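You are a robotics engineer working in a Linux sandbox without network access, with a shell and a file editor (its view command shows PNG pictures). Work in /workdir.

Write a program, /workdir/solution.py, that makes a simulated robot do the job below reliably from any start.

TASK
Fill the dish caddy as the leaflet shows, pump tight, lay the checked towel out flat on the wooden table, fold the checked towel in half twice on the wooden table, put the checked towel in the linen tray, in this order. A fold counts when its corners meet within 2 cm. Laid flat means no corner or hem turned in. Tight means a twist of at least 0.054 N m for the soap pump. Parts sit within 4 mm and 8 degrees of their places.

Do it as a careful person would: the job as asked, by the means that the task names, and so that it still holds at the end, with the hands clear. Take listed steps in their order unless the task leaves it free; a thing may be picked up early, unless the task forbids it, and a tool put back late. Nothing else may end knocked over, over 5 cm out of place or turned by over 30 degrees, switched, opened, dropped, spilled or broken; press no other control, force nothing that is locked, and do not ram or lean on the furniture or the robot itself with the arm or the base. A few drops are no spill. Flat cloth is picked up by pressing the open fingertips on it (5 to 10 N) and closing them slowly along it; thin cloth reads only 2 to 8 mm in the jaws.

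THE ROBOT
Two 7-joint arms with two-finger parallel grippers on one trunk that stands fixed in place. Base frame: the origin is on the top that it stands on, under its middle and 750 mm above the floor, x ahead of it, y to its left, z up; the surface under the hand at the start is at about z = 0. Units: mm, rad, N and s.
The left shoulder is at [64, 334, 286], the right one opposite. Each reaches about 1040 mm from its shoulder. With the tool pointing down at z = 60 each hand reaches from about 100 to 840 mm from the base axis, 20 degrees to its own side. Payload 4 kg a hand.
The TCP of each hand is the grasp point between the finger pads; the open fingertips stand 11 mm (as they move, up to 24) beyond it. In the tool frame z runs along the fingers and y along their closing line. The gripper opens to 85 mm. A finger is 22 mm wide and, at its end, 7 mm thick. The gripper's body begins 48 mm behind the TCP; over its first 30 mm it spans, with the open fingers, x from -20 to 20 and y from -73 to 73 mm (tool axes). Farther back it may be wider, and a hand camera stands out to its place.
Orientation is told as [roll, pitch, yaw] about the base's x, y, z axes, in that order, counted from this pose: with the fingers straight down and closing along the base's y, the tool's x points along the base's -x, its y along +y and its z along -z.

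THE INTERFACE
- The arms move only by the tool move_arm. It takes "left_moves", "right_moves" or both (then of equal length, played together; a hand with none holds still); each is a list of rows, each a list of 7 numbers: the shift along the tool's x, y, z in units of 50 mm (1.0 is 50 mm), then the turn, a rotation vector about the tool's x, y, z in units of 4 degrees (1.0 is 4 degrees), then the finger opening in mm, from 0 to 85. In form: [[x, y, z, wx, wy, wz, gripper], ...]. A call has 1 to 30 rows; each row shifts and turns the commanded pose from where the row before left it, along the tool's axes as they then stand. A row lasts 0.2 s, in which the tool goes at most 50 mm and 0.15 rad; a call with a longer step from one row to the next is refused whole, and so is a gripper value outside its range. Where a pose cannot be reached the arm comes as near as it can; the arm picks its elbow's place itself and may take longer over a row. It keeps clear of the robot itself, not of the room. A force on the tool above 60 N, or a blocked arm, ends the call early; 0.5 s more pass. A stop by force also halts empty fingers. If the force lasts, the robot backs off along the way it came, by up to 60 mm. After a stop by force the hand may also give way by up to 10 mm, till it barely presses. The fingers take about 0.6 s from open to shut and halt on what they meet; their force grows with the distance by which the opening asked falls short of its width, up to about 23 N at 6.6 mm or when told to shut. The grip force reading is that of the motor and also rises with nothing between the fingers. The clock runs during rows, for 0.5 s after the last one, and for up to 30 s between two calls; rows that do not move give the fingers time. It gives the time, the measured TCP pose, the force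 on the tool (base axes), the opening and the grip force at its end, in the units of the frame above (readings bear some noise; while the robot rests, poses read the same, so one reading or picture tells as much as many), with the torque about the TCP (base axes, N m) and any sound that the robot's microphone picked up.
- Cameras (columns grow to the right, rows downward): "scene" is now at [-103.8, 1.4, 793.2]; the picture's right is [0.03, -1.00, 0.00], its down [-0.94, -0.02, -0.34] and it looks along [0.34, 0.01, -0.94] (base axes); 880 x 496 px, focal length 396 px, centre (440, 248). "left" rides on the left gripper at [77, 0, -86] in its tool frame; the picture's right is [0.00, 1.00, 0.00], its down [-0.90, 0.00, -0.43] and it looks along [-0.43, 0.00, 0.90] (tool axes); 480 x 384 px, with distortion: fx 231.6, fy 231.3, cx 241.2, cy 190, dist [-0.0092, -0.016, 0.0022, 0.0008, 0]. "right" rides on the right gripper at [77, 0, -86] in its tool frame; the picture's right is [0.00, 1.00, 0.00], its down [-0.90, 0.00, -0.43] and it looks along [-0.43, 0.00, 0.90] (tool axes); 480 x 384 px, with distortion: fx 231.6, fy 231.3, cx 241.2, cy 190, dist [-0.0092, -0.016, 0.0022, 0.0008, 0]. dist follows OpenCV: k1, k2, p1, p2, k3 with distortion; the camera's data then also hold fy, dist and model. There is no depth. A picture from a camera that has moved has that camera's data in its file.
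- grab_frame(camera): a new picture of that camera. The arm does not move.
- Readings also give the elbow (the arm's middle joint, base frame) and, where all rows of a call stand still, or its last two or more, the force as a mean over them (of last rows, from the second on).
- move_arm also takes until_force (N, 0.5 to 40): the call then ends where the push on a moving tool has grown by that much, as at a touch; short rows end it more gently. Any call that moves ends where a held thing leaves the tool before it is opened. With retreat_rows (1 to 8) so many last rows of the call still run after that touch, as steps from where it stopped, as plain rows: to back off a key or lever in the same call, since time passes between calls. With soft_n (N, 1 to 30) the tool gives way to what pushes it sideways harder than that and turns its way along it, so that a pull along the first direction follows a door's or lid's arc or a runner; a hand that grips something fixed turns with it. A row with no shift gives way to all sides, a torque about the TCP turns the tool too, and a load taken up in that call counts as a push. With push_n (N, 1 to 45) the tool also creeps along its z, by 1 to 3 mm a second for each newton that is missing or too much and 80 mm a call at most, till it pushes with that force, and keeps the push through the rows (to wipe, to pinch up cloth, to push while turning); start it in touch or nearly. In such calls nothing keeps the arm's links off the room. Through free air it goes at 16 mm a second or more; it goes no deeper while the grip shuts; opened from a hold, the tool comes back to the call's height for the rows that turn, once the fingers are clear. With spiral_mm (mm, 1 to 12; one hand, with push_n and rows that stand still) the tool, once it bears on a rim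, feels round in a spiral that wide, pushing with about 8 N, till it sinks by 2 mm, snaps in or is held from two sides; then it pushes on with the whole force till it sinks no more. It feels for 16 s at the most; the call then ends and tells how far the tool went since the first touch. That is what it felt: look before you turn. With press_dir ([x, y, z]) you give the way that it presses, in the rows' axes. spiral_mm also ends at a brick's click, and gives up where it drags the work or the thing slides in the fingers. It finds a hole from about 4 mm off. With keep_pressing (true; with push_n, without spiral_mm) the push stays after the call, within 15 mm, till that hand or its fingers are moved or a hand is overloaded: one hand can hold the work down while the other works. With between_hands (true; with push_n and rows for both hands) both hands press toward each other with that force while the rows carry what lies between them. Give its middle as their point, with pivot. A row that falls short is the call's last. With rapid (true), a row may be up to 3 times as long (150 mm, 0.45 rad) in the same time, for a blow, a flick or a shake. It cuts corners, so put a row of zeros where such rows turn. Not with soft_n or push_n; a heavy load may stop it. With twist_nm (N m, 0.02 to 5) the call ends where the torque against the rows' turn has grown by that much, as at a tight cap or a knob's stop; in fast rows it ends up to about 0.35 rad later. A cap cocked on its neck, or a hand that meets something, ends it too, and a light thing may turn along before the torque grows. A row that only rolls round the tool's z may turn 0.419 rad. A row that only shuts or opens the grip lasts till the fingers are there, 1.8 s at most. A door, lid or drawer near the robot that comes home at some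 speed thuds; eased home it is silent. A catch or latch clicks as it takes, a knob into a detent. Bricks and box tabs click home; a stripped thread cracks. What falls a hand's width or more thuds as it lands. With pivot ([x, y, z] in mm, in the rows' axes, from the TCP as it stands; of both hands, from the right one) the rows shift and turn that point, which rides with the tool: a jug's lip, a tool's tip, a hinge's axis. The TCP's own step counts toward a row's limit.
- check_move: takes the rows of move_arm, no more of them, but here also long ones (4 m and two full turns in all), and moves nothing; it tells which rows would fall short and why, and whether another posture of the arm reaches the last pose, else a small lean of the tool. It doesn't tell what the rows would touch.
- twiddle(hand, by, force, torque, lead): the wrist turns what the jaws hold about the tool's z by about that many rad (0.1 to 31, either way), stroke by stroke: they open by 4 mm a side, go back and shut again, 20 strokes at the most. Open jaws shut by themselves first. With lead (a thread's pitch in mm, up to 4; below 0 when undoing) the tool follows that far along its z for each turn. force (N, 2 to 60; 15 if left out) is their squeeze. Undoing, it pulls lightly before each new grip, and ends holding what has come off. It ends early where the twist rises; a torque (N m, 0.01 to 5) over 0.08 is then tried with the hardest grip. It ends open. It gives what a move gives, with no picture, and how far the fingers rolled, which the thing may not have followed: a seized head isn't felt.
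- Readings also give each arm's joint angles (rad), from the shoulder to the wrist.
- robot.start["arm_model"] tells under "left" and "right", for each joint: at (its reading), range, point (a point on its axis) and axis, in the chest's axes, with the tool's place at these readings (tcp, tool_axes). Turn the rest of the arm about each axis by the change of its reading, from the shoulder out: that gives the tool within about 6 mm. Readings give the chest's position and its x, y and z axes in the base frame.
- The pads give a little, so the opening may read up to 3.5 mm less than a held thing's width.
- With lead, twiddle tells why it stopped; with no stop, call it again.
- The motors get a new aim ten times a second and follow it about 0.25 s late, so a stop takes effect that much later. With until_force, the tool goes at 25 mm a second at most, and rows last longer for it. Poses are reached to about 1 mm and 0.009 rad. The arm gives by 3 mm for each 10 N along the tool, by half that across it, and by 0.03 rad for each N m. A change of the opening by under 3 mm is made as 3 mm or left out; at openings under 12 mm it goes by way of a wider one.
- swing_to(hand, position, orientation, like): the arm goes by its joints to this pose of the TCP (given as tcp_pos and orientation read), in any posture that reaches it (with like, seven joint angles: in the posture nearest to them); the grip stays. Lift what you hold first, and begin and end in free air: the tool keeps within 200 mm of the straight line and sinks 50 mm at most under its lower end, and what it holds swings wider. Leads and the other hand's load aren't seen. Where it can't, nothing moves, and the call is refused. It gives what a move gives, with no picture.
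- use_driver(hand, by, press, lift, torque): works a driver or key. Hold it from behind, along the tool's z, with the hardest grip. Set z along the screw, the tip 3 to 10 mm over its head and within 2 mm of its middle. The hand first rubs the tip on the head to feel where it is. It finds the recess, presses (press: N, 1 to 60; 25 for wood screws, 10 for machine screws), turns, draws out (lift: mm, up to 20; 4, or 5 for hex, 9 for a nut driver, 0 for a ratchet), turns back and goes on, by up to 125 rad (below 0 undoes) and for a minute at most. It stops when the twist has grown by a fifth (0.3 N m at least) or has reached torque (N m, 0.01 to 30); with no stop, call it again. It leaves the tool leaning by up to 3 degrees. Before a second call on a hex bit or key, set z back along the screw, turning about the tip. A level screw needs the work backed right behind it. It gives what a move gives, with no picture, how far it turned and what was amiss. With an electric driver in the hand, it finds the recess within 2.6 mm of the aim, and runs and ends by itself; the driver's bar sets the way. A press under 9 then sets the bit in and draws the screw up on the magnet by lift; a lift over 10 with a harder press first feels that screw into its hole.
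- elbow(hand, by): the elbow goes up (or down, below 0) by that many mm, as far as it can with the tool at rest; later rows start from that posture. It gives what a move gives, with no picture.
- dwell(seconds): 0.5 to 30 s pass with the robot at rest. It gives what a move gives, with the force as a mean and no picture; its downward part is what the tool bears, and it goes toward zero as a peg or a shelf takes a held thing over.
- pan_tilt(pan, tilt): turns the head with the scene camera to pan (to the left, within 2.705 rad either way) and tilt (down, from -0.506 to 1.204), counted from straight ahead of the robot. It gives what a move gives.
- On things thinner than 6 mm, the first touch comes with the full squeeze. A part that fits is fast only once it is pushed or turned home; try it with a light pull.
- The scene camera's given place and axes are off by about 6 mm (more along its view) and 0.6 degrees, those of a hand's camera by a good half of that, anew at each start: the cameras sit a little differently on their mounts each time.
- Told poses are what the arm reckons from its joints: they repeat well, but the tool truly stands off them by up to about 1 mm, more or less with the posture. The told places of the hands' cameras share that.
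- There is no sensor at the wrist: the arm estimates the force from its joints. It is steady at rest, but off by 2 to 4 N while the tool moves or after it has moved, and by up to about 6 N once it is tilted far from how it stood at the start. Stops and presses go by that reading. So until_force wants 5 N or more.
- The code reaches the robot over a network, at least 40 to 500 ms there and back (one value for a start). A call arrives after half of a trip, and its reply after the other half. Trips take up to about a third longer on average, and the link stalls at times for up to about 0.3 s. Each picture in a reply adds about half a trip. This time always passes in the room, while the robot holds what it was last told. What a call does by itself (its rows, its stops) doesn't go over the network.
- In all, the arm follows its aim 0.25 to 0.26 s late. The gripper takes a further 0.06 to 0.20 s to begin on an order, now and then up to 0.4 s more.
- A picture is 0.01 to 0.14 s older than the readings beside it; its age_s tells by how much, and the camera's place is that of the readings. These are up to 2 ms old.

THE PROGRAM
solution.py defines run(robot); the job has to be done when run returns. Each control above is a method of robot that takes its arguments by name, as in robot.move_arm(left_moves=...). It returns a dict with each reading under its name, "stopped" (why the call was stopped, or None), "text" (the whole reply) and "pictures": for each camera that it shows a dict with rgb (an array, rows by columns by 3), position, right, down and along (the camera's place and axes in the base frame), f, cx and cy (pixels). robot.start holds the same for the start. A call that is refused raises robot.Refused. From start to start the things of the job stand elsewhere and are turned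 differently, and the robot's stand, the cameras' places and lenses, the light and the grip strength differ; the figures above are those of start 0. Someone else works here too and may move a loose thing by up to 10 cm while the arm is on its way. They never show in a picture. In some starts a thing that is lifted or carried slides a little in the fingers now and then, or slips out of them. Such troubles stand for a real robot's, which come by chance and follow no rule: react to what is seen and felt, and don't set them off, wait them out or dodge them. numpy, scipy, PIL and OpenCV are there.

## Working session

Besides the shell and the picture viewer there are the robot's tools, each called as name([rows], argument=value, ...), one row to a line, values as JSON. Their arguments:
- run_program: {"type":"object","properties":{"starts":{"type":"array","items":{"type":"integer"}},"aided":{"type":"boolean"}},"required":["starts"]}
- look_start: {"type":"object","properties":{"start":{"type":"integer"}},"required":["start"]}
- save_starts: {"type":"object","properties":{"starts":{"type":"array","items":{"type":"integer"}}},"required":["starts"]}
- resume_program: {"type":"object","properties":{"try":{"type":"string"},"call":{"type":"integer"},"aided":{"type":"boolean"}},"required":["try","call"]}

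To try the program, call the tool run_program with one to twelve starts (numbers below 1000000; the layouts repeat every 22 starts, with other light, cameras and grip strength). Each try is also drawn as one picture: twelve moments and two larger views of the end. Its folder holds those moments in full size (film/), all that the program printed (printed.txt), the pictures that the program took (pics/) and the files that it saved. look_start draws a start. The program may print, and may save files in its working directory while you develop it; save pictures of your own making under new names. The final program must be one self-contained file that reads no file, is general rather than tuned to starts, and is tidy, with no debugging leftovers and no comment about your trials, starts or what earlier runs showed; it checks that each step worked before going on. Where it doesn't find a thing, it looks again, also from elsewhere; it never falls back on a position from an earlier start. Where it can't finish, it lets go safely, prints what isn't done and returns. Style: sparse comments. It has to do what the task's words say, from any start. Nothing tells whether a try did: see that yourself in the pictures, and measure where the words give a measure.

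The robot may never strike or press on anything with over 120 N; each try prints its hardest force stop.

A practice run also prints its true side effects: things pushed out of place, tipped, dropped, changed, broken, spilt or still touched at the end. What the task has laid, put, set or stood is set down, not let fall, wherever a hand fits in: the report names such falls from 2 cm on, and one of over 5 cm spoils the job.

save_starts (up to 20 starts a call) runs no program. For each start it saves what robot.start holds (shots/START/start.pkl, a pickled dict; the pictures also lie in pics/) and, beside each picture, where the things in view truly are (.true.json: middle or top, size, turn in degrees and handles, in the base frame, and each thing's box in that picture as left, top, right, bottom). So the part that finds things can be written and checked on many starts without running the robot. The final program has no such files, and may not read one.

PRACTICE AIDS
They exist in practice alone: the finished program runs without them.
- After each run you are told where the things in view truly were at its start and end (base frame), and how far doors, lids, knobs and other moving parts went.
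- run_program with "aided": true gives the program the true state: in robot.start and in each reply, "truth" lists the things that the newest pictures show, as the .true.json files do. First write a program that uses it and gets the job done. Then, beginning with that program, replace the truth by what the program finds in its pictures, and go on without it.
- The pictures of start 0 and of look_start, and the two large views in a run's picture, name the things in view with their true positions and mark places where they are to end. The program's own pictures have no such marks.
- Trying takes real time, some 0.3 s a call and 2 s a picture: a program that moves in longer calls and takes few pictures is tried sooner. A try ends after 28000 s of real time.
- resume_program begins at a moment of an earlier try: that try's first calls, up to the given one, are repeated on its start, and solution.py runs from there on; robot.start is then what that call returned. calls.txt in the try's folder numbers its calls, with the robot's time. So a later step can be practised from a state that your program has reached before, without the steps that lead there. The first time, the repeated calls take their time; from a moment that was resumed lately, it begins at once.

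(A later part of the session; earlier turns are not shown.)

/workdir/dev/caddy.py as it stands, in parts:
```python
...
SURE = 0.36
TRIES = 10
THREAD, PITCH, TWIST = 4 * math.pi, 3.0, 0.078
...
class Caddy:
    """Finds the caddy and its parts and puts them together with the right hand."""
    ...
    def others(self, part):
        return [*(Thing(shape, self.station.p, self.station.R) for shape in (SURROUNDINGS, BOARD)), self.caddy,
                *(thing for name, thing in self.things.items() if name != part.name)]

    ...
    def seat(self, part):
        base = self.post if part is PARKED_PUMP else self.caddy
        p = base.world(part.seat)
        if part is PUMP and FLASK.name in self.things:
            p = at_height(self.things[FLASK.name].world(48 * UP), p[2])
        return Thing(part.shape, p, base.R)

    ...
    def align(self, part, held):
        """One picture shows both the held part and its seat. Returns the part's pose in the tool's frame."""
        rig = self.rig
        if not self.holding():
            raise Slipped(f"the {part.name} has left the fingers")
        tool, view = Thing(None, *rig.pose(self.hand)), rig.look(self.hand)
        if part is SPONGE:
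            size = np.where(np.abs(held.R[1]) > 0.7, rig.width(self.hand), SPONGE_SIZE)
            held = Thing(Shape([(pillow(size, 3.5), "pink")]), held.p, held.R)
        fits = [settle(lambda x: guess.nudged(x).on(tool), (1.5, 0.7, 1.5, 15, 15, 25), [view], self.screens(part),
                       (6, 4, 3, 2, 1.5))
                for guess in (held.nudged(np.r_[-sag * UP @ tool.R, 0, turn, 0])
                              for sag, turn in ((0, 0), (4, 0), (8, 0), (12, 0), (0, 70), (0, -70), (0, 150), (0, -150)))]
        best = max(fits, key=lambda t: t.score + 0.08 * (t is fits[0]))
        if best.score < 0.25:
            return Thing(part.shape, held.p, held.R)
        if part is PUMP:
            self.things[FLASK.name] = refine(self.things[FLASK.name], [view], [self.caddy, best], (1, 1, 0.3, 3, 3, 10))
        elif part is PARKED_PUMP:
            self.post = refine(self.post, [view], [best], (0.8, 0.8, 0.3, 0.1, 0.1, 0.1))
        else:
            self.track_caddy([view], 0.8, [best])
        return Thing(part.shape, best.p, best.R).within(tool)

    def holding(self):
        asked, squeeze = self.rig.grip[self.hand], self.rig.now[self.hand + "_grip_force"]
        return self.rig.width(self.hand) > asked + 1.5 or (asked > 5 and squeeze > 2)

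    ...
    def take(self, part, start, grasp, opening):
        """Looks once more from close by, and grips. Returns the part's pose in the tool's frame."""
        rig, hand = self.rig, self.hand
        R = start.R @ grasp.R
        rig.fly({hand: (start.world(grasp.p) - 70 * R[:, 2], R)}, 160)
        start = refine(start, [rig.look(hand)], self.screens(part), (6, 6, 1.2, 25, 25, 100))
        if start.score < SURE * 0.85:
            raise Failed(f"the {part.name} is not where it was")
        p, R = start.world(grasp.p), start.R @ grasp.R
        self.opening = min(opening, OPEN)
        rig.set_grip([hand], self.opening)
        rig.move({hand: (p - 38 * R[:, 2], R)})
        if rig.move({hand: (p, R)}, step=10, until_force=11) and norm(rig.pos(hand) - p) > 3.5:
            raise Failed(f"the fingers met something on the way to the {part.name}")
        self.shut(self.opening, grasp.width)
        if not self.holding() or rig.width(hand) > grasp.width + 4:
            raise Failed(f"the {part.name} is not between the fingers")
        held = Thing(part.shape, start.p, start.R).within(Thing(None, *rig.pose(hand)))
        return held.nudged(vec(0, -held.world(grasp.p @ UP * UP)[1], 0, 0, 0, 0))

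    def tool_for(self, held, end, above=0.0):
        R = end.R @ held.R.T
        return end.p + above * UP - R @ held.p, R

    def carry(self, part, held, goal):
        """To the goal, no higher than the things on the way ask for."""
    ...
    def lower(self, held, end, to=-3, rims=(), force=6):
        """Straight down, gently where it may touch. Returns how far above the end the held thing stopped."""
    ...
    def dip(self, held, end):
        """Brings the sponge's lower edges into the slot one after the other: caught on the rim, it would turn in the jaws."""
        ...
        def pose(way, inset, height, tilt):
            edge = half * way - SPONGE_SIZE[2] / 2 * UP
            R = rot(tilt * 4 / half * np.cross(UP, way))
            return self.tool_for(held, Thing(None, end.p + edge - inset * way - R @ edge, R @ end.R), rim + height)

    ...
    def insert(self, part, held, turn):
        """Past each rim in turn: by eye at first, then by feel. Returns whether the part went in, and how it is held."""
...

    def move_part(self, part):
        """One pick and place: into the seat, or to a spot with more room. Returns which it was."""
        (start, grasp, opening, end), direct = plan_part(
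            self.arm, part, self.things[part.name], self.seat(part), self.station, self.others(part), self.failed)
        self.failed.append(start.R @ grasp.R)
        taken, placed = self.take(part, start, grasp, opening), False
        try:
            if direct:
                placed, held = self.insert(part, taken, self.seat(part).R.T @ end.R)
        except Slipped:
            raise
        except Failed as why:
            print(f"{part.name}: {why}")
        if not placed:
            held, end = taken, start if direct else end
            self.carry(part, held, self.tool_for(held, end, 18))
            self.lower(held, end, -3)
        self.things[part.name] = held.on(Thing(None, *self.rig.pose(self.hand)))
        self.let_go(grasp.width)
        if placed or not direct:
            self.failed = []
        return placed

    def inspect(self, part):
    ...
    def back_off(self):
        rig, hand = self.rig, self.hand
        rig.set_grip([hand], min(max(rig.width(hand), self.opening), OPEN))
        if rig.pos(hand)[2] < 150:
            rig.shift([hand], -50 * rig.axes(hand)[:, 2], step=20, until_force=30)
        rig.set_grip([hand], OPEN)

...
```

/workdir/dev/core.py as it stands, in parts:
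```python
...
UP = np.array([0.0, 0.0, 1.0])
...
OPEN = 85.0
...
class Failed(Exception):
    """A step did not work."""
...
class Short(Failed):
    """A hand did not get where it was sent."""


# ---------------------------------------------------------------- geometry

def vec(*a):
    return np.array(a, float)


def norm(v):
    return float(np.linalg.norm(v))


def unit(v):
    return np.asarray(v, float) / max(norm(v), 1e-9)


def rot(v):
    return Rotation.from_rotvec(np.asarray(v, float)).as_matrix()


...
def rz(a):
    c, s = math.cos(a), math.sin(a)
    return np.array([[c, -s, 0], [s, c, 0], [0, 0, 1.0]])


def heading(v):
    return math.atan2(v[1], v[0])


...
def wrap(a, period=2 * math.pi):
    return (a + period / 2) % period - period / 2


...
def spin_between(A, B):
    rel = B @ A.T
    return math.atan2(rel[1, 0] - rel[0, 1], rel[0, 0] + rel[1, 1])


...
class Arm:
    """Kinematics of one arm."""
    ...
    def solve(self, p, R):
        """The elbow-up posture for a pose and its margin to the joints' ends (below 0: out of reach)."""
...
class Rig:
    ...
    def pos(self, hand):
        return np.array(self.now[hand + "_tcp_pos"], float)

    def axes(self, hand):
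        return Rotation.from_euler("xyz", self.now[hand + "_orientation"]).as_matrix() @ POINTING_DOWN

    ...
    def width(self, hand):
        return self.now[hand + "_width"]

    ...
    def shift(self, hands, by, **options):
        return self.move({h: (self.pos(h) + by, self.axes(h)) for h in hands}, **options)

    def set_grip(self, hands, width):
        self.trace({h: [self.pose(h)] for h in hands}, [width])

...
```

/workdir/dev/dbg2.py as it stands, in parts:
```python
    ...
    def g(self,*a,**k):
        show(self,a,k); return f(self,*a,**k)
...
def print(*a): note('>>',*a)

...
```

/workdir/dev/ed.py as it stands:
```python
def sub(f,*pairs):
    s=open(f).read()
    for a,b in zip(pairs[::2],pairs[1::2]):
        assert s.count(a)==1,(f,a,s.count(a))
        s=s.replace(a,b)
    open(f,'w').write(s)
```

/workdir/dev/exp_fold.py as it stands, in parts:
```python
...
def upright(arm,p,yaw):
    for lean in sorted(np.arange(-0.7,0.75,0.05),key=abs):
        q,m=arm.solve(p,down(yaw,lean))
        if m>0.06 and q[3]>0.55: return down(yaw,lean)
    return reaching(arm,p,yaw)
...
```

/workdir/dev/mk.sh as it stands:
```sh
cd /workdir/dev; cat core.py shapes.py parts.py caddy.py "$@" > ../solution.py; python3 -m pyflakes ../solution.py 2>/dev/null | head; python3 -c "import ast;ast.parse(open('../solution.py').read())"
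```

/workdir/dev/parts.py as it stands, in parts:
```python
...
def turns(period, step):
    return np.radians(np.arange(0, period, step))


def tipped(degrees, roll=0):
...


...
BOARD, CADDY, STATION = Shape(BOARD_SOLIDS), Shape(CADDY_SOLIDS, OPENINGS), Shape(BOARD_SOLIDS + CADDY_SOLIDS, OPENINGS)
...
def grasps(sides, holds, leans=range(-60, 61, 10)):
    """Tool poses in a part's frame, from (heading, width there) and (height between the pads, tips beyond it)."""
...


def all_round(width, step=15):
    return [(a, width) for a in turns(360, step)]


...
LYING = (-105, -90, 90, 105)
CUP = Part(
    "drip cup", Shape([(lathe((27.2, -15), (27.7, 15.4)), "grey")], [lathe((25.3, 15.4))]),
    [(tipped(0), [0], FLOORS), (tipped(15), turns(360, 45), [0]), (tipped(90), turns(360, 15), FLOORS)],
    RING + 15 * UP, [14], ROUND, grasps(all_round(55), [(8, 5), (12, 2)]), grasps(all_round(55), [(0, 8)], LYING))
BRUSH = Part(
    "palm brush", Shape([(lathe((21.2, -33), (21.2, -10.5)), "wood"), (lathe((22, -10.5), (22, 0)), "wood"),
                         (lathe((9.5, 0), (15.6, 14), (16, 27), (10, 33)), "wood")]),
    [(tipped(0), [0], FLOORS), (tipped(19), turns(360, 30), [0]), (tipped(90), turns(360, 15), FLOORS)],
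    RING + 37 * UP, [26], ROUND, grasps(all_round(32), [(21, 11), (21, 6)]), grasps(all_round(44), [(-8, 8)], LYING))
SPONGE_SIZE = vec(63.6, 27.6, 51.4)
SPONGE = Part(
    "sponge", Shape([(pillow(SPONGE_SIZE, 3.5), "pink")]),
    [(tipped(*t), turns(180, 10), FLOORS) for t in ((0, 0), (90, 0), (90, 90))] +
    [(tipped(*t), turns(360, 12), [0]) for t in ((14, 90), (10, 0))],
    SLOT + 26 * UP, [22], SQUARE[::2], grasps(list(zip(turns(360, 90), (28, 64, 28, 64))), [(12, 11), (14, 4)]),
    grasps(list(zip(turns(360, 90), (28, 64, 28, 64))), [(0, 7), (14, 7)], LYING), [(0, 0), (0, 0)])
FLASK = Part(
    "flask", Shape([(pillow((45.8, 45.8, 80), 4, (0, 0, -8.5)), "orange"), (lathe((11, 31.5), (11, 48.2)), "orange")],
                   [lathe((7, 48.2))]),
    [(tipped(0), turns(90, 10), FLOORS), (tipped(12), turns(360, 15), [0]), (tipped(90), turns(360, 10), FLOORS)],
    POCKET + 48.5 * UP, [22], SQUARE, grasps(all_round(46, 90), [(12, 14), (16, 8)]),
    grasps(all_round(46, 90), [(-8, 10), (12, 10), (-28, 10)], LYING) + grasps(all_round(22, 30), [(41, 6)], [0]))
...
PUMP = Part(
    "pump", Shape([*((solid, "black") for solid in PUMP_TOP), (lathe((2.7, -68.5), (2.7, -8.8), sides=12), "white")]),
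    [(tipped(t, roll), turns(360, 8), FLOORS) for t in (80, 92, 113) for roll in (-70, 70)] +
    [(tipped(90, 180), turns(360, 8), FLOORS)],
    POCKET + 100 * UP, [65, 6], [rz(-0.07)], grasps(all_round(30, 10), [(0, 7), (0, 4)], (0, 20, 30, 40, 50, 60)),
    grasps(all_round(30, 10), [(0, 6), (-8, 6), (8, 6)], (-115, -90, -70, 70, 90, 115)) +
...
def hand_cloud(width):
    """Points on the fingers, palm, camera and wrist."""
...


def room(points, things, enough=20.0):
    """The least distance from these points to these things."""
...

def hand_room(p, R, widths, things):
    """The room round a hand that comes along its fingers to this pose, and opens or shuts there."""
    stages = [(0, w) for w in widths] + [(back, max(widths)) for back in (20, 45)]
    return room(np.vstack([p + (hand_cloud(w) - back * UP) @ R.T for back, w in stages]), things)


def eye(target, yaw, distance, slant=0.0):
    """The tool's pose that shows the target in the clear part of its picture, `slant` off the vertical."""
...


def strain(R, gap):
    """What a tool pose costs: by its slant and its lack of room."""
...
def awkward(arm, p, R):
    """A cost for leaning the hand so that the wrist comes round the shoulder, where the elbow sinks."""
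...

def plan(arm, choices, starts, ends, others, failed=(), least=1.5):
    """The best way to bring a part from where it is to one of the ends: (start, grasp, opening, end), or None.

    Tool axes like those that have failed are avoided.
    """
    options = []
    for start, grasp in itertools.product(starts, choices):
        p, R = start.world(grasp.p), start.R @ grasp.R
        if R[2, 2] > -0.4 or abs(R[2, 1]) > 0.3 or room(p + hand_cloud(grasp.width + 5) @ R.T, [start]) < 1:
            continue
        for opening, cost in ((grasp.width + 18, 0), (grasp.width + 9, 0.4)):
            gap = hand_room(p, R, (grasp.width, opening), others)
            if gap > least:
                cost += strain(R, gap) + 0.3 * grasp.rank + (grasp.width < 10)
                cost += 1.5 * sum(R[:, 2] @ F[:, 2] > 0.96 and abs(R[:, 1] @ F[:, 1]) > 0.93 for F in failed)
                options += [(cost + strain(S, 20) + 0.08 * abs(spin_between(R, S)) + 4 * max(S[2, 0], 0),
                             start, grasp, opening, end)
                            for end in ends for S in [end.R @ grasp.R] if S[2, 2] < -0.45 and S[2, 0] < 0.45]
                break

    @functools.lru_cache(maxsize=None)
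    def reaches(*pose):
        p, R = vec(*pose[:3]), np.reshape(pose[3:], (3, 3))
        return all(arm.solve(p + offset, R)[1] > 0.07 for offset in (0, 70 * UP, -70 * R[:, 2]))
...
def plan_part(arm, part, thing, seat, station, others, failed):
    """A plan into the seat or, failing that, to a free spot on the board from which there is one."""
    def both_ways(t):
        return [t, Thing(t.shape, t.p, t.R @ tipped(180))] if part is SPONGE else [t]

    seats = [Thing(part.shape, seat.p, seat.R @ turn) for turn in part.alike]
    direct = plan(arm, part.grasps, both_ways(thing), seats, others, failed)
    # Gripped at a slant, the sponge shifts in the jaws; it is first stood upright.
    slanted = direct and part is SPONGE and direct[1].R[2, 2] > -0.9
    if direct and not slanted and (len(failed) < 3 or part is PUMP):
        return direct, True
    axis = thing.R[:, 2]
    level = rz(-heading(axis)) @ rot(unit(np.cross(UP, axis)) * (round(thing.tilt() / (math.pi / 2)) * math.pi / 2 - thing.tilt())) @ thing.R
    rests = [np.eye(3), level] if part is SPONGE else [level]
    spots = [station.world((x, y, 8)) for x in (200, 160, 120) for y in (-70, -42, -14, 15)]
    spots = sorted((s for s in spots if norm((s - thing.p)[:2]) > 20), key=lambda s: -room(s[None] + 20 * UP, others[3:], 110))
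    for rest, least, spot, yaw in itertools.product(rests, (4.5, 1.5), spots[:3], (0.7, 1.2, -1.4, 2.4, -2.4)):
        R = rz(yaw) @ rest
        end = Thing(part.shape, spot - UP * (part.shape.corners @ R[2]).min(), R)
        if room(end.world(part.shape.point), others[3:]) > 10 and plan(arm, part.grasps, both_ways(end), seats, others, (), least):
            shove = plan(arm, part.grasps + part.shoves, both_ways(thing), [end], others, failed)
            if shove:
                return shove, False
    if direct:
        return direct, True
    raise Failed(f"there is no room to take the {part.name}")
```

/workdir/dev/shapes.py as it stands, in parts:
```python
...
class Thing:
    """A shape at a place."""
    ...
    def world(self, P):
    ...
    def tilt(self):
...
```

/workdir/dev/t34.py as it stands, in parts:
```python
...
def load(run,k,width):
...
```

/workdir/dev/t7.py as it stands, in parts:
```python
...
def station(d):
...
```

```bash
cd /workdir; python3 dev/t31.py 102; cat dev/t31.py | head -20; grep -H "^pull " runs/102_*/log.txt | tr '\n' ' ' | sed 's/runs.102_start//g; s/.log.txt//g'; python3 dev/t33.py 102 | cut -c1-260
```

```text
102_start22 aim near,far [ 0.7 -0.7] -y half minus +y half: near [ 4. -3.  1.] far [4. 0. 1.] shear -0 [('180', '2.5'), ('180', '2.5')]
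102_start24 aim near,far [-0.4 -0.6] -y half minus +y half: near [ 0. -2.  2.] far [-4. -2.  3.] shear 4 [('181', '2.6'), ('181', '2.6')]
102_start25 aim near,far [-0.1  2. ] -y half minus +y half: near [ 0. -2.  2.] far [-2. -1.  1.] shear 3 [('179', '2.3'), ('179', '2.3')]
102_start26 aim near,far [-2.9  0.5] -y half minus +y half: near [12.  7. 21.] far [3. 4. 1.] shear -4 [('181', '2.4'), ('181', '2.4')]
102_start27 aim near,far [-1.3 -1.2] -y half minus +y half: near [-6. -2.  1.] far [-10.  -9.   1.] shear 6 [('181', '2.0'), ('181', '2.4')]
102_start29 aim near,far [-1.3 -1.6] -y half minus +y half: near [ 0. -3.  1.] far [-4.  1.  2.] shear 5 [('183', '2.4'), ('183', '2.4')]
# first fold: aim error along the hems against the offsets of the layers
import sys,glob,re,numpy as np
np.set_printoptions(precision=1,suppress=True)
for d in sorted(sum([glob.glob(f'/workdir/runs/{r}*') for r in sys.argv[1:]],[])):
    st=0
    for l in open(d+'/log.txt'):
        m=re.search(r'TRUE (\[\[.*?\]\])',l)
        if m:
            C=np.array(eval(m[1]),float)
            if st==2:
                if np.linalg.norm(C[i[0][0]]-C[i[0][1]])<60:
                    o=[C[b]-C[a] for a,b in i]; print(d.split('/')[-1],'aim near,far',np.array(E),'-y half minus +y half: near',o[0],'far',o[1],'shear %.0f'%sh,Y)
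                st=0
        if l.startswith('>> fold_once'): st=1; F=C
        if l.startswith('pinch') and st==1:
            H=re.findall(r'\[ *(-?\d+)\. +(-?\d+)\.\]',l); far,near=[np.array(h,float) for h in H]; Y=re.findall(r'y(-?\d+) w([\d.]+)',l)
            o=np.argsort(F[:,0]); i=[sorted(p,key=lambda k:-F[k,1]) for p in (o[:2],o[2:])]
            M=[F[p,:2].mean(0) for p in i]; u=(F[i[0][0]]-F[i[0][1]]+F[i[1][0]]-F[i[1][1]])[:2]; u/=np.linalg.norm(u); sh=(M[1]-M[0])@u
            E=[(near-(M[0]+(M[1]-M[0])*20/330))@u,(far-(M[1]+(M[0]-M[1])*20/330))@u]; st=2
22:pull 0.0 22:pull 1.6 24:pull 0.0 24:pull 1.1 25:pull 0.0 25:pull 5.6 25:pull 4.2 26:pull 0.0 26:pull 6.0 26:pull 6.2 26:pull 6.1 27:pull 0.0 27:pull 2.7 27:pull 0.0 27:pull 4.3 27:pull 4.1 29:pull 0.0 29:pull 3.0 37:pull 0.0 37:pull 2.5 102_start21
102_start22 5:lay_#114[NL1 FL1 FR1 NR1] 6:iron#134[NL1 FL1 FR1 NR1]
102_start23 13:lay_#299[FL2 NL1 NR1 FR1] 15:lay_#328[FL2 NL1 NR1 FR1] 16:skim#340[FL3 NL1 NR1 FR3] 17:smoo#350[FL3 NL1 NR1 FR3] 18:skim#362[FL3 NL1 NR1 FR3] 19:spre#376[FL4 NL1 NR1 FR6] 20:skim#388[FL4 NL1 NR1 FR6] 21:smoo#398[FL4 NL1 NR1 FR6]
102_start24 4:spre#95[FL6 NL2 NR5 FR1] 5:lay_#112[FL2 NL1 NR1 FR1] 6:iron#132[FL2 NL1 NR1 FR1]
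102_start25 4:lay_#98[FR1 NR1 NL1 FL1] 8:lay_#172[NR1 FR1 FL8 NL5] 9:iron#193[NR1 FR1 FL1 NL4] 10:iron#205[NR1 FR1 FL2 NL4]
102_start26 11:lay_#211[FR1 NR20 NL5 FL1] 12:iron#233[FR1 NR18 NL4 FL1] 13:iron#245[FR1 NR18 NL4 FL1] 14:iron#257[FR1 NR17 NL4 FL1]
102_start27 9:lay_#190[FL4 NL1 NR1 FR1] 10:iron#212[FL5 NL1 NR1 FR1] 19:spre#370[NL1 FL4 FR1 NR2] 20:skim#385[NL1 FL4 FR1 NR15] 21:iron#406[NL1 FL4 FR1 NR4]
102_start29 6:lay_#137[FL1 NL1 NR1 FR1] 7:iron#159[FL1 NL1 NR1 FR1]
102_start30
102_start31
102_start35
102_start37 8:lay_#441[FL1 NL1 NR1 FR1]
```

```bash
cd /workdir/dev; cp towel.py towel_v8.py; cp parts.py parts_v3.py; cp caddy.py caddy_v3.py; cat > e_.py <<'P'
from ed import sub
sub('parts.py',
'''for back in (20, 45)]''','''for back in backs]''',
'''def hand_room(p, R, widths, things):''','''def hand_room(p, R, widths, things, backs=(20, 45)):''',
'''def plan(arm, choices, starts, ends, others, failed=(), least=1.5):
    """The best way to bring a part from where it is to one of the ends: (start, grasp, opening, end), or None.

    Tool axes like those that have failed are avoided.
    """''','''def plan(arm, choices, starts, ends, others, failed=(), margin=0.0):
    """The best way to bring a part from where it is to one of the ends: (start, grasp, opening, end), or None.

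    The hand keeps so much more of a margin to loose things, and avoids tool axes like those that have failed.
    """''',
'''        for opening, cost in ((grasp.width + 18, 0), (grasp.width + 9, 0.4)):
            gap = hand_room(p, R, (grasp.width, opening), others)
            if gap > least:
                cost += strain(R, gap) + 0.3 * grasp.rank + (grasp.width < 10)
                cost += 1.5 * sum(R[:, 2] @ F[:, 2] > 0.96 and abs(R[:, 1] @ F[:, 1]) > 0.93 for F in failed)
''','''        fails = sum(R[:, 2] @ F[:, 2] > 0.96 and abs(R[:, 1] @ F[:, 1]) > 0.93 for F in failed)
        for opening, cost in ((grasp.width + 18, 0), (grasp.width + 9, 0.4)):
            fixed, loose = (hand_room(p, R, (grasp.width, opening), things, (17, 35, 52, 70))
                            for things in (others[:2], others[2:]))
            if min(fixed, loose - margin) > 1.5 + 3 * max(fails - 1, 0):
                cost += strain(R, min(fixed, loose)) + 0.3 * grasp.rank + (grasp.width < 29) + 1.5 * fails
''',
'''    direct = plan(arm, part.grasps, both_ways(thing), seats, others, failed)
''','''    direct = plan(arm, part.grasps, both_ways(thing), seats, others, failed)
''',
'''    for rest, least, spot, yaw in itertools.product(rests, (4.5, 1.5), spots[:3], (0.7, 1.2, -1.4, 2.4, -2.4)):
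        R = rz(yaw) @ rest
        end = Thing(part.shape, spot - UP * (part.shape.corners @ R[2]).min(), R)
        if room(end.world(part.shape.point), others[3:]) > 10 and plan(arm, part.grasps, both_ways(end), seats, others, (), least):
            shove = plan(arm, part.grasps + part.shoves, both_ways(thing), [end], others, failed)
            if shove:
                return shove, False
''','''    ends = [[Thing(part.shape, spot - UP * (part.shape.corners @ R[2]).min(), R)
             for spot in spots[:3] for yaw in (0.7, 1.2, -1.4, 2.4, -2.4) for R in [rz(yaw) @ rest]] for rest in rests]
    for margin, group in itertools.product((10, 4, 0), ends):
        for end in group:
            if (room(end.world(part.shape.point), others[3:]) > 10 and
                    plan(arm, part.grasps, both_ways(end), seats, others, (), margin)):
                shove = plan(arm, part.grasps + part.shoves, both_ways(thing), [end], others, failed, margin)
                if shove:
                    return shove, False
''',
'''    if direct:
        return direct, True
    raise Failed(f"there is no room to take the {part.name}")''','''    if direct:
        return direct, True
    failed.clear()
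    raise Failed(f"there is no room to take the {part.name}")''')
sub('caddy.py',
'''                if part is SPONGE:
                    self.dip(held, end())''','''                if part is SPONGE and rig.width(hand) > 30:
                    self.dip(held, end())''',
'''    def move_part(self, part):
        """One pick and place: into the seat, or to a spot with more room. Returns which it was."""''',
'''    def set_down(self, part, held, end):
        self.carry(part, held, self.tool_for(held, end, 18))
        self.lower(held, end)
        return True, held

    def move_part(self, part):
        """One pick and place: into the seat, to a spot with more room, or back. Returns whether it was the seat."""''',
'''            if direct:
                placed, held = self.insert(part, taken, self.seat(part).R.T @ end.R)
''','''            placed, held = self.insert(part, taken, self.seat(part).R.T @ end.R) if direct else self.set_down(part, taken, end)
''',
'''            held, end = taken, start if direct else end
            self.carry(part, held, self.tool_for(held, end, 18))
            self.lower(held, end, -3)
''','''            held = self.set_down(part, taken, start)[1]
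''',
'''        if placed or not direct:
            self.failed = []
        return placed
''','''        if placed:
            self.failed = []
        return placed and direct
''',
'''        rig, hand = self.rig, self.hand
        rig.set_grip([hand], min(max(rig.width(hand), self.opening), OPEN))
        if rig.pos(hand)[2] < 150:
            rig.shift([hand], -50 * rig.axes(hand)[:, 2], step=20, until_force=30)
        rig.set_grip([hand], OPEN)
''','''        """Frees the hand; what it still holds is first lowered onto whatever is below."""
        rig, hand = self.rig, self.hand
        with contextlib.suppress(Failed):
            if self.holding() and rig.pos(hand)[2] > 40:
                rig.shift([hand], (20 - rig.pos(hand)[2]) * UP, step=10, until_force=7)
        with contextlib.suppress(Failed):
            rig.set_grip([hand], min(max(rig.width(hand), self.opening), OPEN))
        with contextlib.suppress(Failed):
            if rig.pos(hand)[2] < 150:
                rig.shift([hand], -50 * rig.axes(hand)[:, 2], step=20, until_force=30)
            rig.set_grip([hand], OPEN)
''',
'''                except Failed as why:
                    print(f"{part.name}: {why}")
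                    self.back_off()''','''                except TROUBLE as why:
                    print(f"{part.name}: {why}")
                    self.back_off()''',
'TRIES = 10','TRIES = 14')
sub('core.py','''    """A hand did not get where it was sent."""
''','''    """A hand did not get where it was sent."""


# A picture that shows too little ends in one of the other errors; the step is then tried again as well.
TROUBLE = Failed, ValueError, IndexError, ArithmeticError, cv2.error, spatial.QhullError
''')
P
python3 e_.py; python3 -c "from scipy import spatial; print(spatial.QhullError)"; head -12 t34.py | cut -c1-200
cat > t36.py <<'P'
exec(open('/workdir/dev/t34.py').read().split("if __name__")[0])
S=pickle.load(open('/workdir/shots/0/start.pkl','rb')); arm=Arm(S['arm_model']['right'],np.array(S['chest position']))
def job(a):
    sp,fl,yaw=a
    c=Caddy.__new__(Caddy); c.station=c.caddy=Thing(CADDY,(260,-560,0))
    c.things={'drip cup':c.seat(CUP),'palm brush':c.seat(BRUSH),'flask':Thing(FLASK.shape,(*fl,56)),'pump':Thing(PUMP.shape,(516,-474,23),rz(2)@tipped(90,70))}
    t=Thing(SPONGE.shape,sp,rz(yaw)@tipped(90,90)); t0=time.time(); out=[]
    for n in range(5):
        try: (start,g,op,end),direct=plan_part(arm,SPONGE,t,c.seat(SPONGE),c.station,c.others(SPONGE),[])
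        except Failed as e: out.append(str(e)); break
        R=start.R@g.R; E=end.R@g.R
        out.append(f'{math.degrees(math.acos(-R[2,2])):.0f}@{math.degrees(heading(R[:,2])):.0f}/{math.degrees(math.acos(-E[2,2])):.0f}@{math.degrees(heading(E[:,2])):.0f} w{g.width} gap{hand_room(start.world(g.p),R,(g.width,op),c.others(SPONGE)[2:],(17,35,52,70)):.0f} -> {end.p[:2].round()} t{math.degrees(end.tilt()):.0f}'); t=end
        if direct: break
    return f'{sp} {yaw} {out} %.1fs'%(time.time()-t0)
import multiprocessing as mp
with mp.Pool(4) as P:
    for r in P.imap(job,[(sp,fl,yaw) for sp,fl in (((302,-737,14),(502,-528)),((382,-712,14),(363,-545)),((503,-409,14),(469,-671))) for yaw in (0.0,0.8,1.6,2.4)]): print(r)
P
nproc; python3 t36.py
```

```text
<class 'scipy.spatial._qhull.QhullError'>
import sys,time,re; sys.path.insert(0,'/workdir/dev'); from util import *
exec(''.join(open('/workdir/dev/'+f+'.py').read() for f in 'core shapes parts caddy'.split()))
np.set_printoptions(precision=1,suppress=True,linewidth=200)
C=np.array([[0,1,0],[-.9,0,-.43],[-.43,0,.9]]).T; u,_,vt=np.linalg.svd(C); C=u@vt
def load(run,k,width):
    L=open(f'/workdir/runs/{run}/log.txt').read()
    off=vec(*map(float,re.findall(r'-?\d+\.\d*',re.search(r'station .*?s0\.\d+ (.*)',L)[1])))
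    v=View(pic(picfile(run,k))); R=v.R@C.T; p=v.pos-R@LENS; v.mount(off); v.mask_hand(p,R,width); return v,Thing(None,p,R)
def draw(v,t,col=(0,255,0),im=None):
    im=cv2.resize(v.rgb,None,fx=2,fy=2,interpolation=cv2.INTER_CUBIC) if im is None else im
    for q in v.project(t.world(t.shape.point[t.contour(v.pos)[0]])): cv2.circle(im,tuple(int(x) for x in q*2+.5),1,col,-1)
    return im
2
(302, -737, 14) 0.0 ['50@-180/40@48 w64 gap20 -> [ 380. -574.] t0', '0@0/0@0 w64 gap20 -> [ 260. -564.] t0'] 6.9s
(302, -737, 14) 0.8 ['40@-134/50@48 w64 gap13 -> [ 420. -630.] t0', '0@0/0@0 w64 gap20 -> [ 260. -564.] t0'] 20.9s
(302, -737, 14) 1.6 ['0@2/0@-111 w64 gap18 -> [ 420. -630.] t90', '50@40/40@48 w64 gap18 -> [ 380. -574.] t0', '0@0/0@0 w64 gap20 -> [ 260. -564.] t0'] 35.4s
(302, -737, 14) 2.4 ['0@138/0@-111 w64 gap20 -> [ 420. -630.] t90', '50@40/40@48 w64 gap18 -> [ 380. -574.] t0', '0@0/0@0 w64 gap20 -> [ 260. -564.] t0'] 35.5s
(382, -712, 14) 0.0 ['30@-180/60@48 w64 gap20 -> [ 460. -602.] t0', '0@0/0@0 w64 gap16 -> [ 260. -564.] t0'] 13.6s
(382, -712, 14) 0.8 ['0@-44/0@-111 w64 gap20 -> [ 460. -630.] t90', '50@40/40@-170 w64 gap20 -> [ 460. -602.] t0', '0@0/0@0 w64 gap20 -> [ 260. -564.] t0'] 28.2s
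(382, -712, 14) 1.6 ['30@-88/60@48 w64 gap20 -> [ 460. -602.] t0', '0@0/0@0 w64 gap16 -> [ 260. -564.] t0'] 14.2s
(382, -712, 14) 2.4 ['0@138/0@-111 w64 gap20 -> [ 460. -630.] t90', '50@40/40@-170 w64 gap20 -> [ 460. -602.] t0', '0@0/0@0 w64 gap20 -> [ 260. -564.] t0'] 28.1s
(503, -409, 14) 0.0 ['there is no room to take the sponge'] 59.0s
(503, -409, 14) 0.8 ['40@-134/50@-170 w64 gap20 -> [ 380. -574.] t0', '0@0/0@0 w64 gap20 -> [ 260. -564.] t0'] 13.7s
(503, -409, 14) 1.6 ['40@-88/50@-170 w64 gap20 -> [ 380. -574.] t0', '0@0/0@0 w64 gap20 -> [ 260. -564.] t0'] 13.1s
(503, -409, 14) 2.4 ['there is no room to take the sponge'] 50.8s
```

```bash
cd /workdir/dev; python3 - <<'P'
s=open('parts.py').read()
i=s.index('def plan(arm, choices')
s=s[:i]+'''def picks(choices, starts, others, failed=()):
    """The grasps that have room: (cost, room to loose things, start, grasp, opening). Failed tool axes are avoided."""
    found = []
    for start, grasp in itertools.product(starts, choices):
        p, R = start.world(grasp.p), start.R @ grasp.R
        if R[2, 2] > -0.4 or abs(R[2, 1]) > 0.3 or room(p + hand_cloud(grasp.width + 5) @ R.T, [start]) < 1:
            continue
        fails = sum(R[:, 2] @ F[:, 2] > 0.96 and abs(R[:, 1] @ F[:, 1]) > 0.93 for F in failed)
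        for opening, cost in ((grasp.width + 18, 0), (grasp.width + 9, 0.4)):
            fixed, loose = (hand_room(p, R, (grasp.width, opening), things, (17, 35, 52, 70))
                            for things in (others[:2], others[2:]))
            if min(fixed, loose) > 1.5 + 3 * max(fails - 1, 0):
                cost += strain(R, min(fixed, loose)) + 0.3 * grasp.rank + (grasp.width < 29) + 1.5 * fails
                found.append((cost, loose, start, grasp, opening))
                break
    return found


def plan(arm, found, ends, others, margin=0.0):
    """The best of these picks to bring a part to one of the ends: (start, grasp, opening, end), or None."""
    options = [(cost + strain(S, 20) + 0.08 * abs(spin_between(start.R @ grasp.R, S)) + 4 * max(S[2, 0], 0),
                start, grasp, opening, end)
               for cost, gap, start, grasp, opening in found if gap > margin
               for end in ends for S in [end.R @ grasp.R] if S[2, 2] < -0.45 and S[2, 0] < 0.45]

    @functools.lru_cache(maxsize=None)
    def reaches(*pose):
        p, R = vec(*pose[:3]), np.reshape(pose[3:], (3, 3))
        return all(arm.solve(p + offset, R)[1] > 0.07 for offset in (0, 70 * UP, -70 * R[:, 2]))

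    best = math.inf, None
    for cost, start, grasp, opening, end in sorted(options, key=lambda o: o[0]):
        if cost > best[0] - 0.3:
            break
        poses = [(thing.world(grasp.p), thing.R @ grasp.R) for thing in (start, end)]
        if all(reaches(*p.round(), *R.round(3).flat) for p, R in poses):
            gap = hand_room(*poses[1], (grasp.width, grasp.width + 10), others)
            cost += 1.5 * math.exp(-gap / 2.5) + sum(awkward(arm, *pose) for pose in poses)
            if gap > 1.5 and cost < best[0]:
                best = cost, (start, grasp, opening, end)
    return best[1]


def plan_part(arm, part, thing, seat, station, others, failed):
    """A plan into the seat or, failing that, to a free spot on the board from which there is one; and which it is."""
    def both_ways(t):
        return [t, Thing(t.shape, t.p, t.R @ tipped(180))] if part is SPONGE else [t]

    seats = [Thing(part.shape, seat.p, seat.R @ turn) for turn in part.alike]
    found = picks(part.grasps, both_ways(thing), others, failed)
    direct = plan(arm, found, seats, others)
    # Gripped at a slant, the sponge shifts in the jaws; it is first stood upright.
    slanted = direct and part is SPONGE and direct[1].R[2, 2] > -0.9
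    if direct and not slanted and (len(failed) < 3 or part is PUMP):
        return direct, True
    found += picks(part.shoves, both_ways(thing), others, failed)
    axis, tilt = thing.R[:, 2], thing.tilt()
    level = rz(-heading(axis)) @ rot(-unit(np.cross(UP, axis)) * wrap(tilt, math.pi / 2)) @ thing.R
    spots = [station.world((x, y, 8)) for x in (200, 160, 120) for y in (-70, -42, -14, 15)]
    spots = sorted((s for s in spots if norm((s - thing.p)[:2]) > 20), key=lambda s: -room(s[None] + 20 * UP, others[3:], 110))
    ends = [Thing(part.shape, spot - UP * (part.shape.corners @ R[2]).min(), R)
            for rest in [np.eye(3)] * (part is SPONGE) + [level]
            for spot in spots[:3] for yaw in (0.7, 1.2, -1.4, 2.4, -2.4) for R in [rz(yaw) @ rest]]
    onward = functools.lru_cache(maxsize=None)(lambda end: picks(part.grasps, both_ways(end), others))
    for margin, end in itertools.product((11, 5, 0), ends):
        shove = room(end.world(part.shape.point), others[3:]) > 10 and plan(arm, found, [end], others, margin)
        if shove and plan(arm, onward(end), seats, others, margin):
            return shove, False
    if direct:
        return direct, True
    failed.clear()
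    raise Failed(f"there is no room to take the {part.name}")
'''
old='''    grasps(list(zip(turns(360, 90), (28, 64, 28, 64))), [(0, 7), (14, 7)], LYING), [(0, 0), (0, 0)])'''
assert old in s
s=s.replace(old,'''    grasps(SPONGE_SIDES, [(0, 7), (14, 7)], LYING) +
    [g._replace(p=R @ g.p, R=R @ g.R) for g in grasps(all_round(52, 180), [(0, 7)], [0])
     for R in (rot([math.pi / 2, 0, 0]), rot([-math.pi / 2, 0, 0]))], [(0, 0), (0, 0)])''')
s=s.replace('grasps(list(zip(turns(360, 90), (28, 64, 28, 64))), [(12, 11), (14, 4)])','grasps(SPONGE_SIDES, [(12, 11), (14, 4)])')
s=s.replace('SPONGE_SIZE = vec(63.6, 27.6, 51.4)\n','SPONGE_SIZE = vec(63.6, 27.6, 51.4)\nSPONGE_SIDES = list(zip(turns(360, 90), (28, 64, 28, 64)))\n')
open('parts.py','w').write(s)
P
sed -i 's/mp.Pool(4)/mp.Pool(2)/' t36.py; python3 t36.py; grep -n "class Thing" -A32 shapes.py
```

```text
(302, -737, 14) 0.0 ['50@-180/40@48 w64 gap20 -> [ 380. -574.] t0', '0@0/0@0 w64 gap20 -> [ 260. -564.] t0'] 1.1s
(302, -737, 14) 0.8 ['40@-134/50@48 w64 gap11 -> [ 420. -630.] t0', '0@0/0@0 w64 gap20 -> [ 260. -564.] t0'] 1.3s
(302, -737, 14) 1.6 ['0@2/0@-50 w52 gap20 -> [ 420. -630.] t90', '50@40/40@48 w64 gap18 -> [ 380. -574.] t0', '0@0/0@0 w64 gap20 -> [ 260. -564.] t0'] 3.4s
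(302, -737, 14) 2.4 ['0@138/0@-50 w64 gap20 -> [ 420. -630.] t90', '50@40/40@48 w64 gap18 -> [ 380. -574.] t0', '0@0/0@0 w64 gap20 -> [ 260. -564.] t0'] 3.5s
(382, -712, 14) 0.0 ['30@-180/60@48 w64 gap20 -> [ 460. -602.] t0', '0@0/0@0 w64 gap16 -> [ 260. -564.] t0'] 1.0s
(382, -712, 14) 0.8 ['0@-44/0@-50 w52 gap20 -> [ 460. -630.] t90', '50@40/40@-170 w64 gap20 -> [ 460. -602.] t0', '0@0/0@0 w64 gap20 -> [ 260. -564.] t0'] 1.4s
(382, -712, 14) 1.6 ['30@-88/60@48 w64 gap20 -> [ 460. -602.] t0', '0@0/0@0 w64 gap16 -> [ 260. -564.] t0'] 0.9s
(382, -712, 14) 2.4 ['0@130/0@-50 w52 gap20 -> [ 460. -630.] t90', '50@40/40@-170 w64 gap20 -> [ 460. -602.] t0', '0@0/0@0 w64 gap20 -> [ 260. -564.] t0'] 1.4s
(503, -409, 14) 0.0 ['there is no room to take the sponge'] 3.4s
(503, -409, 14) 0.8 ['40@-134/50@-170 w64 gap20 -> [ 380. -574.] t0', '0@0/0@0 w64 gap20 -> [ 260. -564.] t0'] 1.1s
(503, -409, 14) 1.6 ['40@-88/50@-170 w64 gap20 -> [ 380. -574.] t0', '0@0/0@0 w64 gap20 -> [ 260. -564.] t0'] 1.2s
(503, -409, 14) 2.4 ['there is no room to take the sponge'] 4.8s
48:class Thing:
49-    """A shape at a place."""
50-
51-    def __init__(self, shape, p=(0, 0, 0), R=np.eye(3)):
52-        self.shape, self.p, self.R, self.score = shape, np.array(p, float), R, 0.0
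53-
54-    def world(self, P):
55-        return self.p + np.asarray(P) @ self.R.T
56-
57-    def own(self, P):
58-        return (P - self.p) @ self.R
59-
60-    def nudged(self, x):
61-        return Thing(self.shape, self.p + x[:3], rot(x[3:6] / 1000) @ self.R)
62-
63-    def on(self, frame):
64-        return Thing(self.shape, frame.world(self.p), frame.R @ self.R)
65-
66-    def within(self, frame):
67-        return Thing(self.shape, frame.own(self.p), frame.R.T @ self.R)
68-
69-    def tilt(self):
70-        return math.acos(np.clip(self.R[2, 2], -1, 1))
71-
72-    def distance(self, P):
73-        P = self.own(P)
74-        return np.min([(P @ planes[:, :3].T + planes[:, 3]).max(-1) for planes in self.shape.planes], 0)
75-
76-    def hides(self, P, eye):
77-        P, eye, hidden = self.own(P), self.own(eye), np.zeros(len(P), bool)
78-        for planes in self.shape.planes:
79-            start = P @ planes[:, :3].T + planes[:, 3] + 0.15
80-            slope = (eye - P) @ planes[:, :3].T + 1e-9
```

```bash
cd /workdir/dev; cat > t38.py <<'P'
exec(open('/workdir/dev/t36.py').read().split("def job")[0])
c=Caddy.__new__(Caddy); c.station=c.caddy=Thing(CADDY,(260,-560,0))
c.things={'drip cup':c.seat(CUP),'palm brush':c.seat(BRUSH),'flask':Thing(FLASK.shape,(469,-671,56)),'pump':Thing(PUMP.shape,(516,-474,23),rz(2)@tipped(90,70))}
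for yaw in (0,2.4):
  t=Thing(SPONGE.shape,(503,-409,14),rz(yaw)@tipped(90,90)); O=c.others(SPONGE)
  print(room(t.world(SPONGE.shape.point),O[2:]))
  for g in SPONGE.shoves:
    R=t.R@g.R
    if R[2,2]<-0.99: print(g.width,[round(hand_room(t.world(g.p),R,(g.width,g.width+9),[o],(17,35,52,70)),1) for o in O],room(t.world(g.p)+hand_cloud(g.width+5)@R.T,[t]))
  print(len(picks(SPONGE.shoves,[t],O)))
P
python3 t38.py
```

```text
-0.2795259829645893
64 [7.0, 1.3, 20.0, 20.0, 20.0, 20.0, -3.4] 2.6999999999999993
64 [7.0, 1.3, 20.0, 20.0, 20.0, 20.0, -4.6] 2.6999999999999993
64 [7.0, 1.3, 20.0, 20.0, 20.0, 20.0, -3.4] 2.6999999999999993
64 [7.0, 1.3, 20.0, 20.0, 20.0, 20.0, -4.6] 2.6999999999999993
52 [7.0, 20.0, 20.0, 20.0, 20.0, 20.0, 20.0] 2.799999999999997
52 [7.0, 20.0, 20.0, 20.0, 20.0, 20.0, 20.0] 2.799999999999997
2
-4.5897680706988595
64 [7.0, 2.8, 20.0, 20.0, 20.0, 20.0, 2.6] 2.699999999999971
64 [7.0, 9.3, 20.0, 20.0, 20.0, 20.0, 13.9] 2.6999999999999353
64 [7.0, 2.8, 20.0, 20.0, 20.0, 20.0, 2.6] 2.699999999999971
64 [7.0, 9.3, 20.0, 20.0, 20.0, 20.0, 13.9] 2.6999999999999353
52 [7.0, 7.1, 20.0, 20.0, 20.0, 20.0, 6.7] 2.799999999999951
52 [7.0, 7.1, 20.0, 20.0, 20.0, 20.0, 6.7] 2.799999999999951
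8
```

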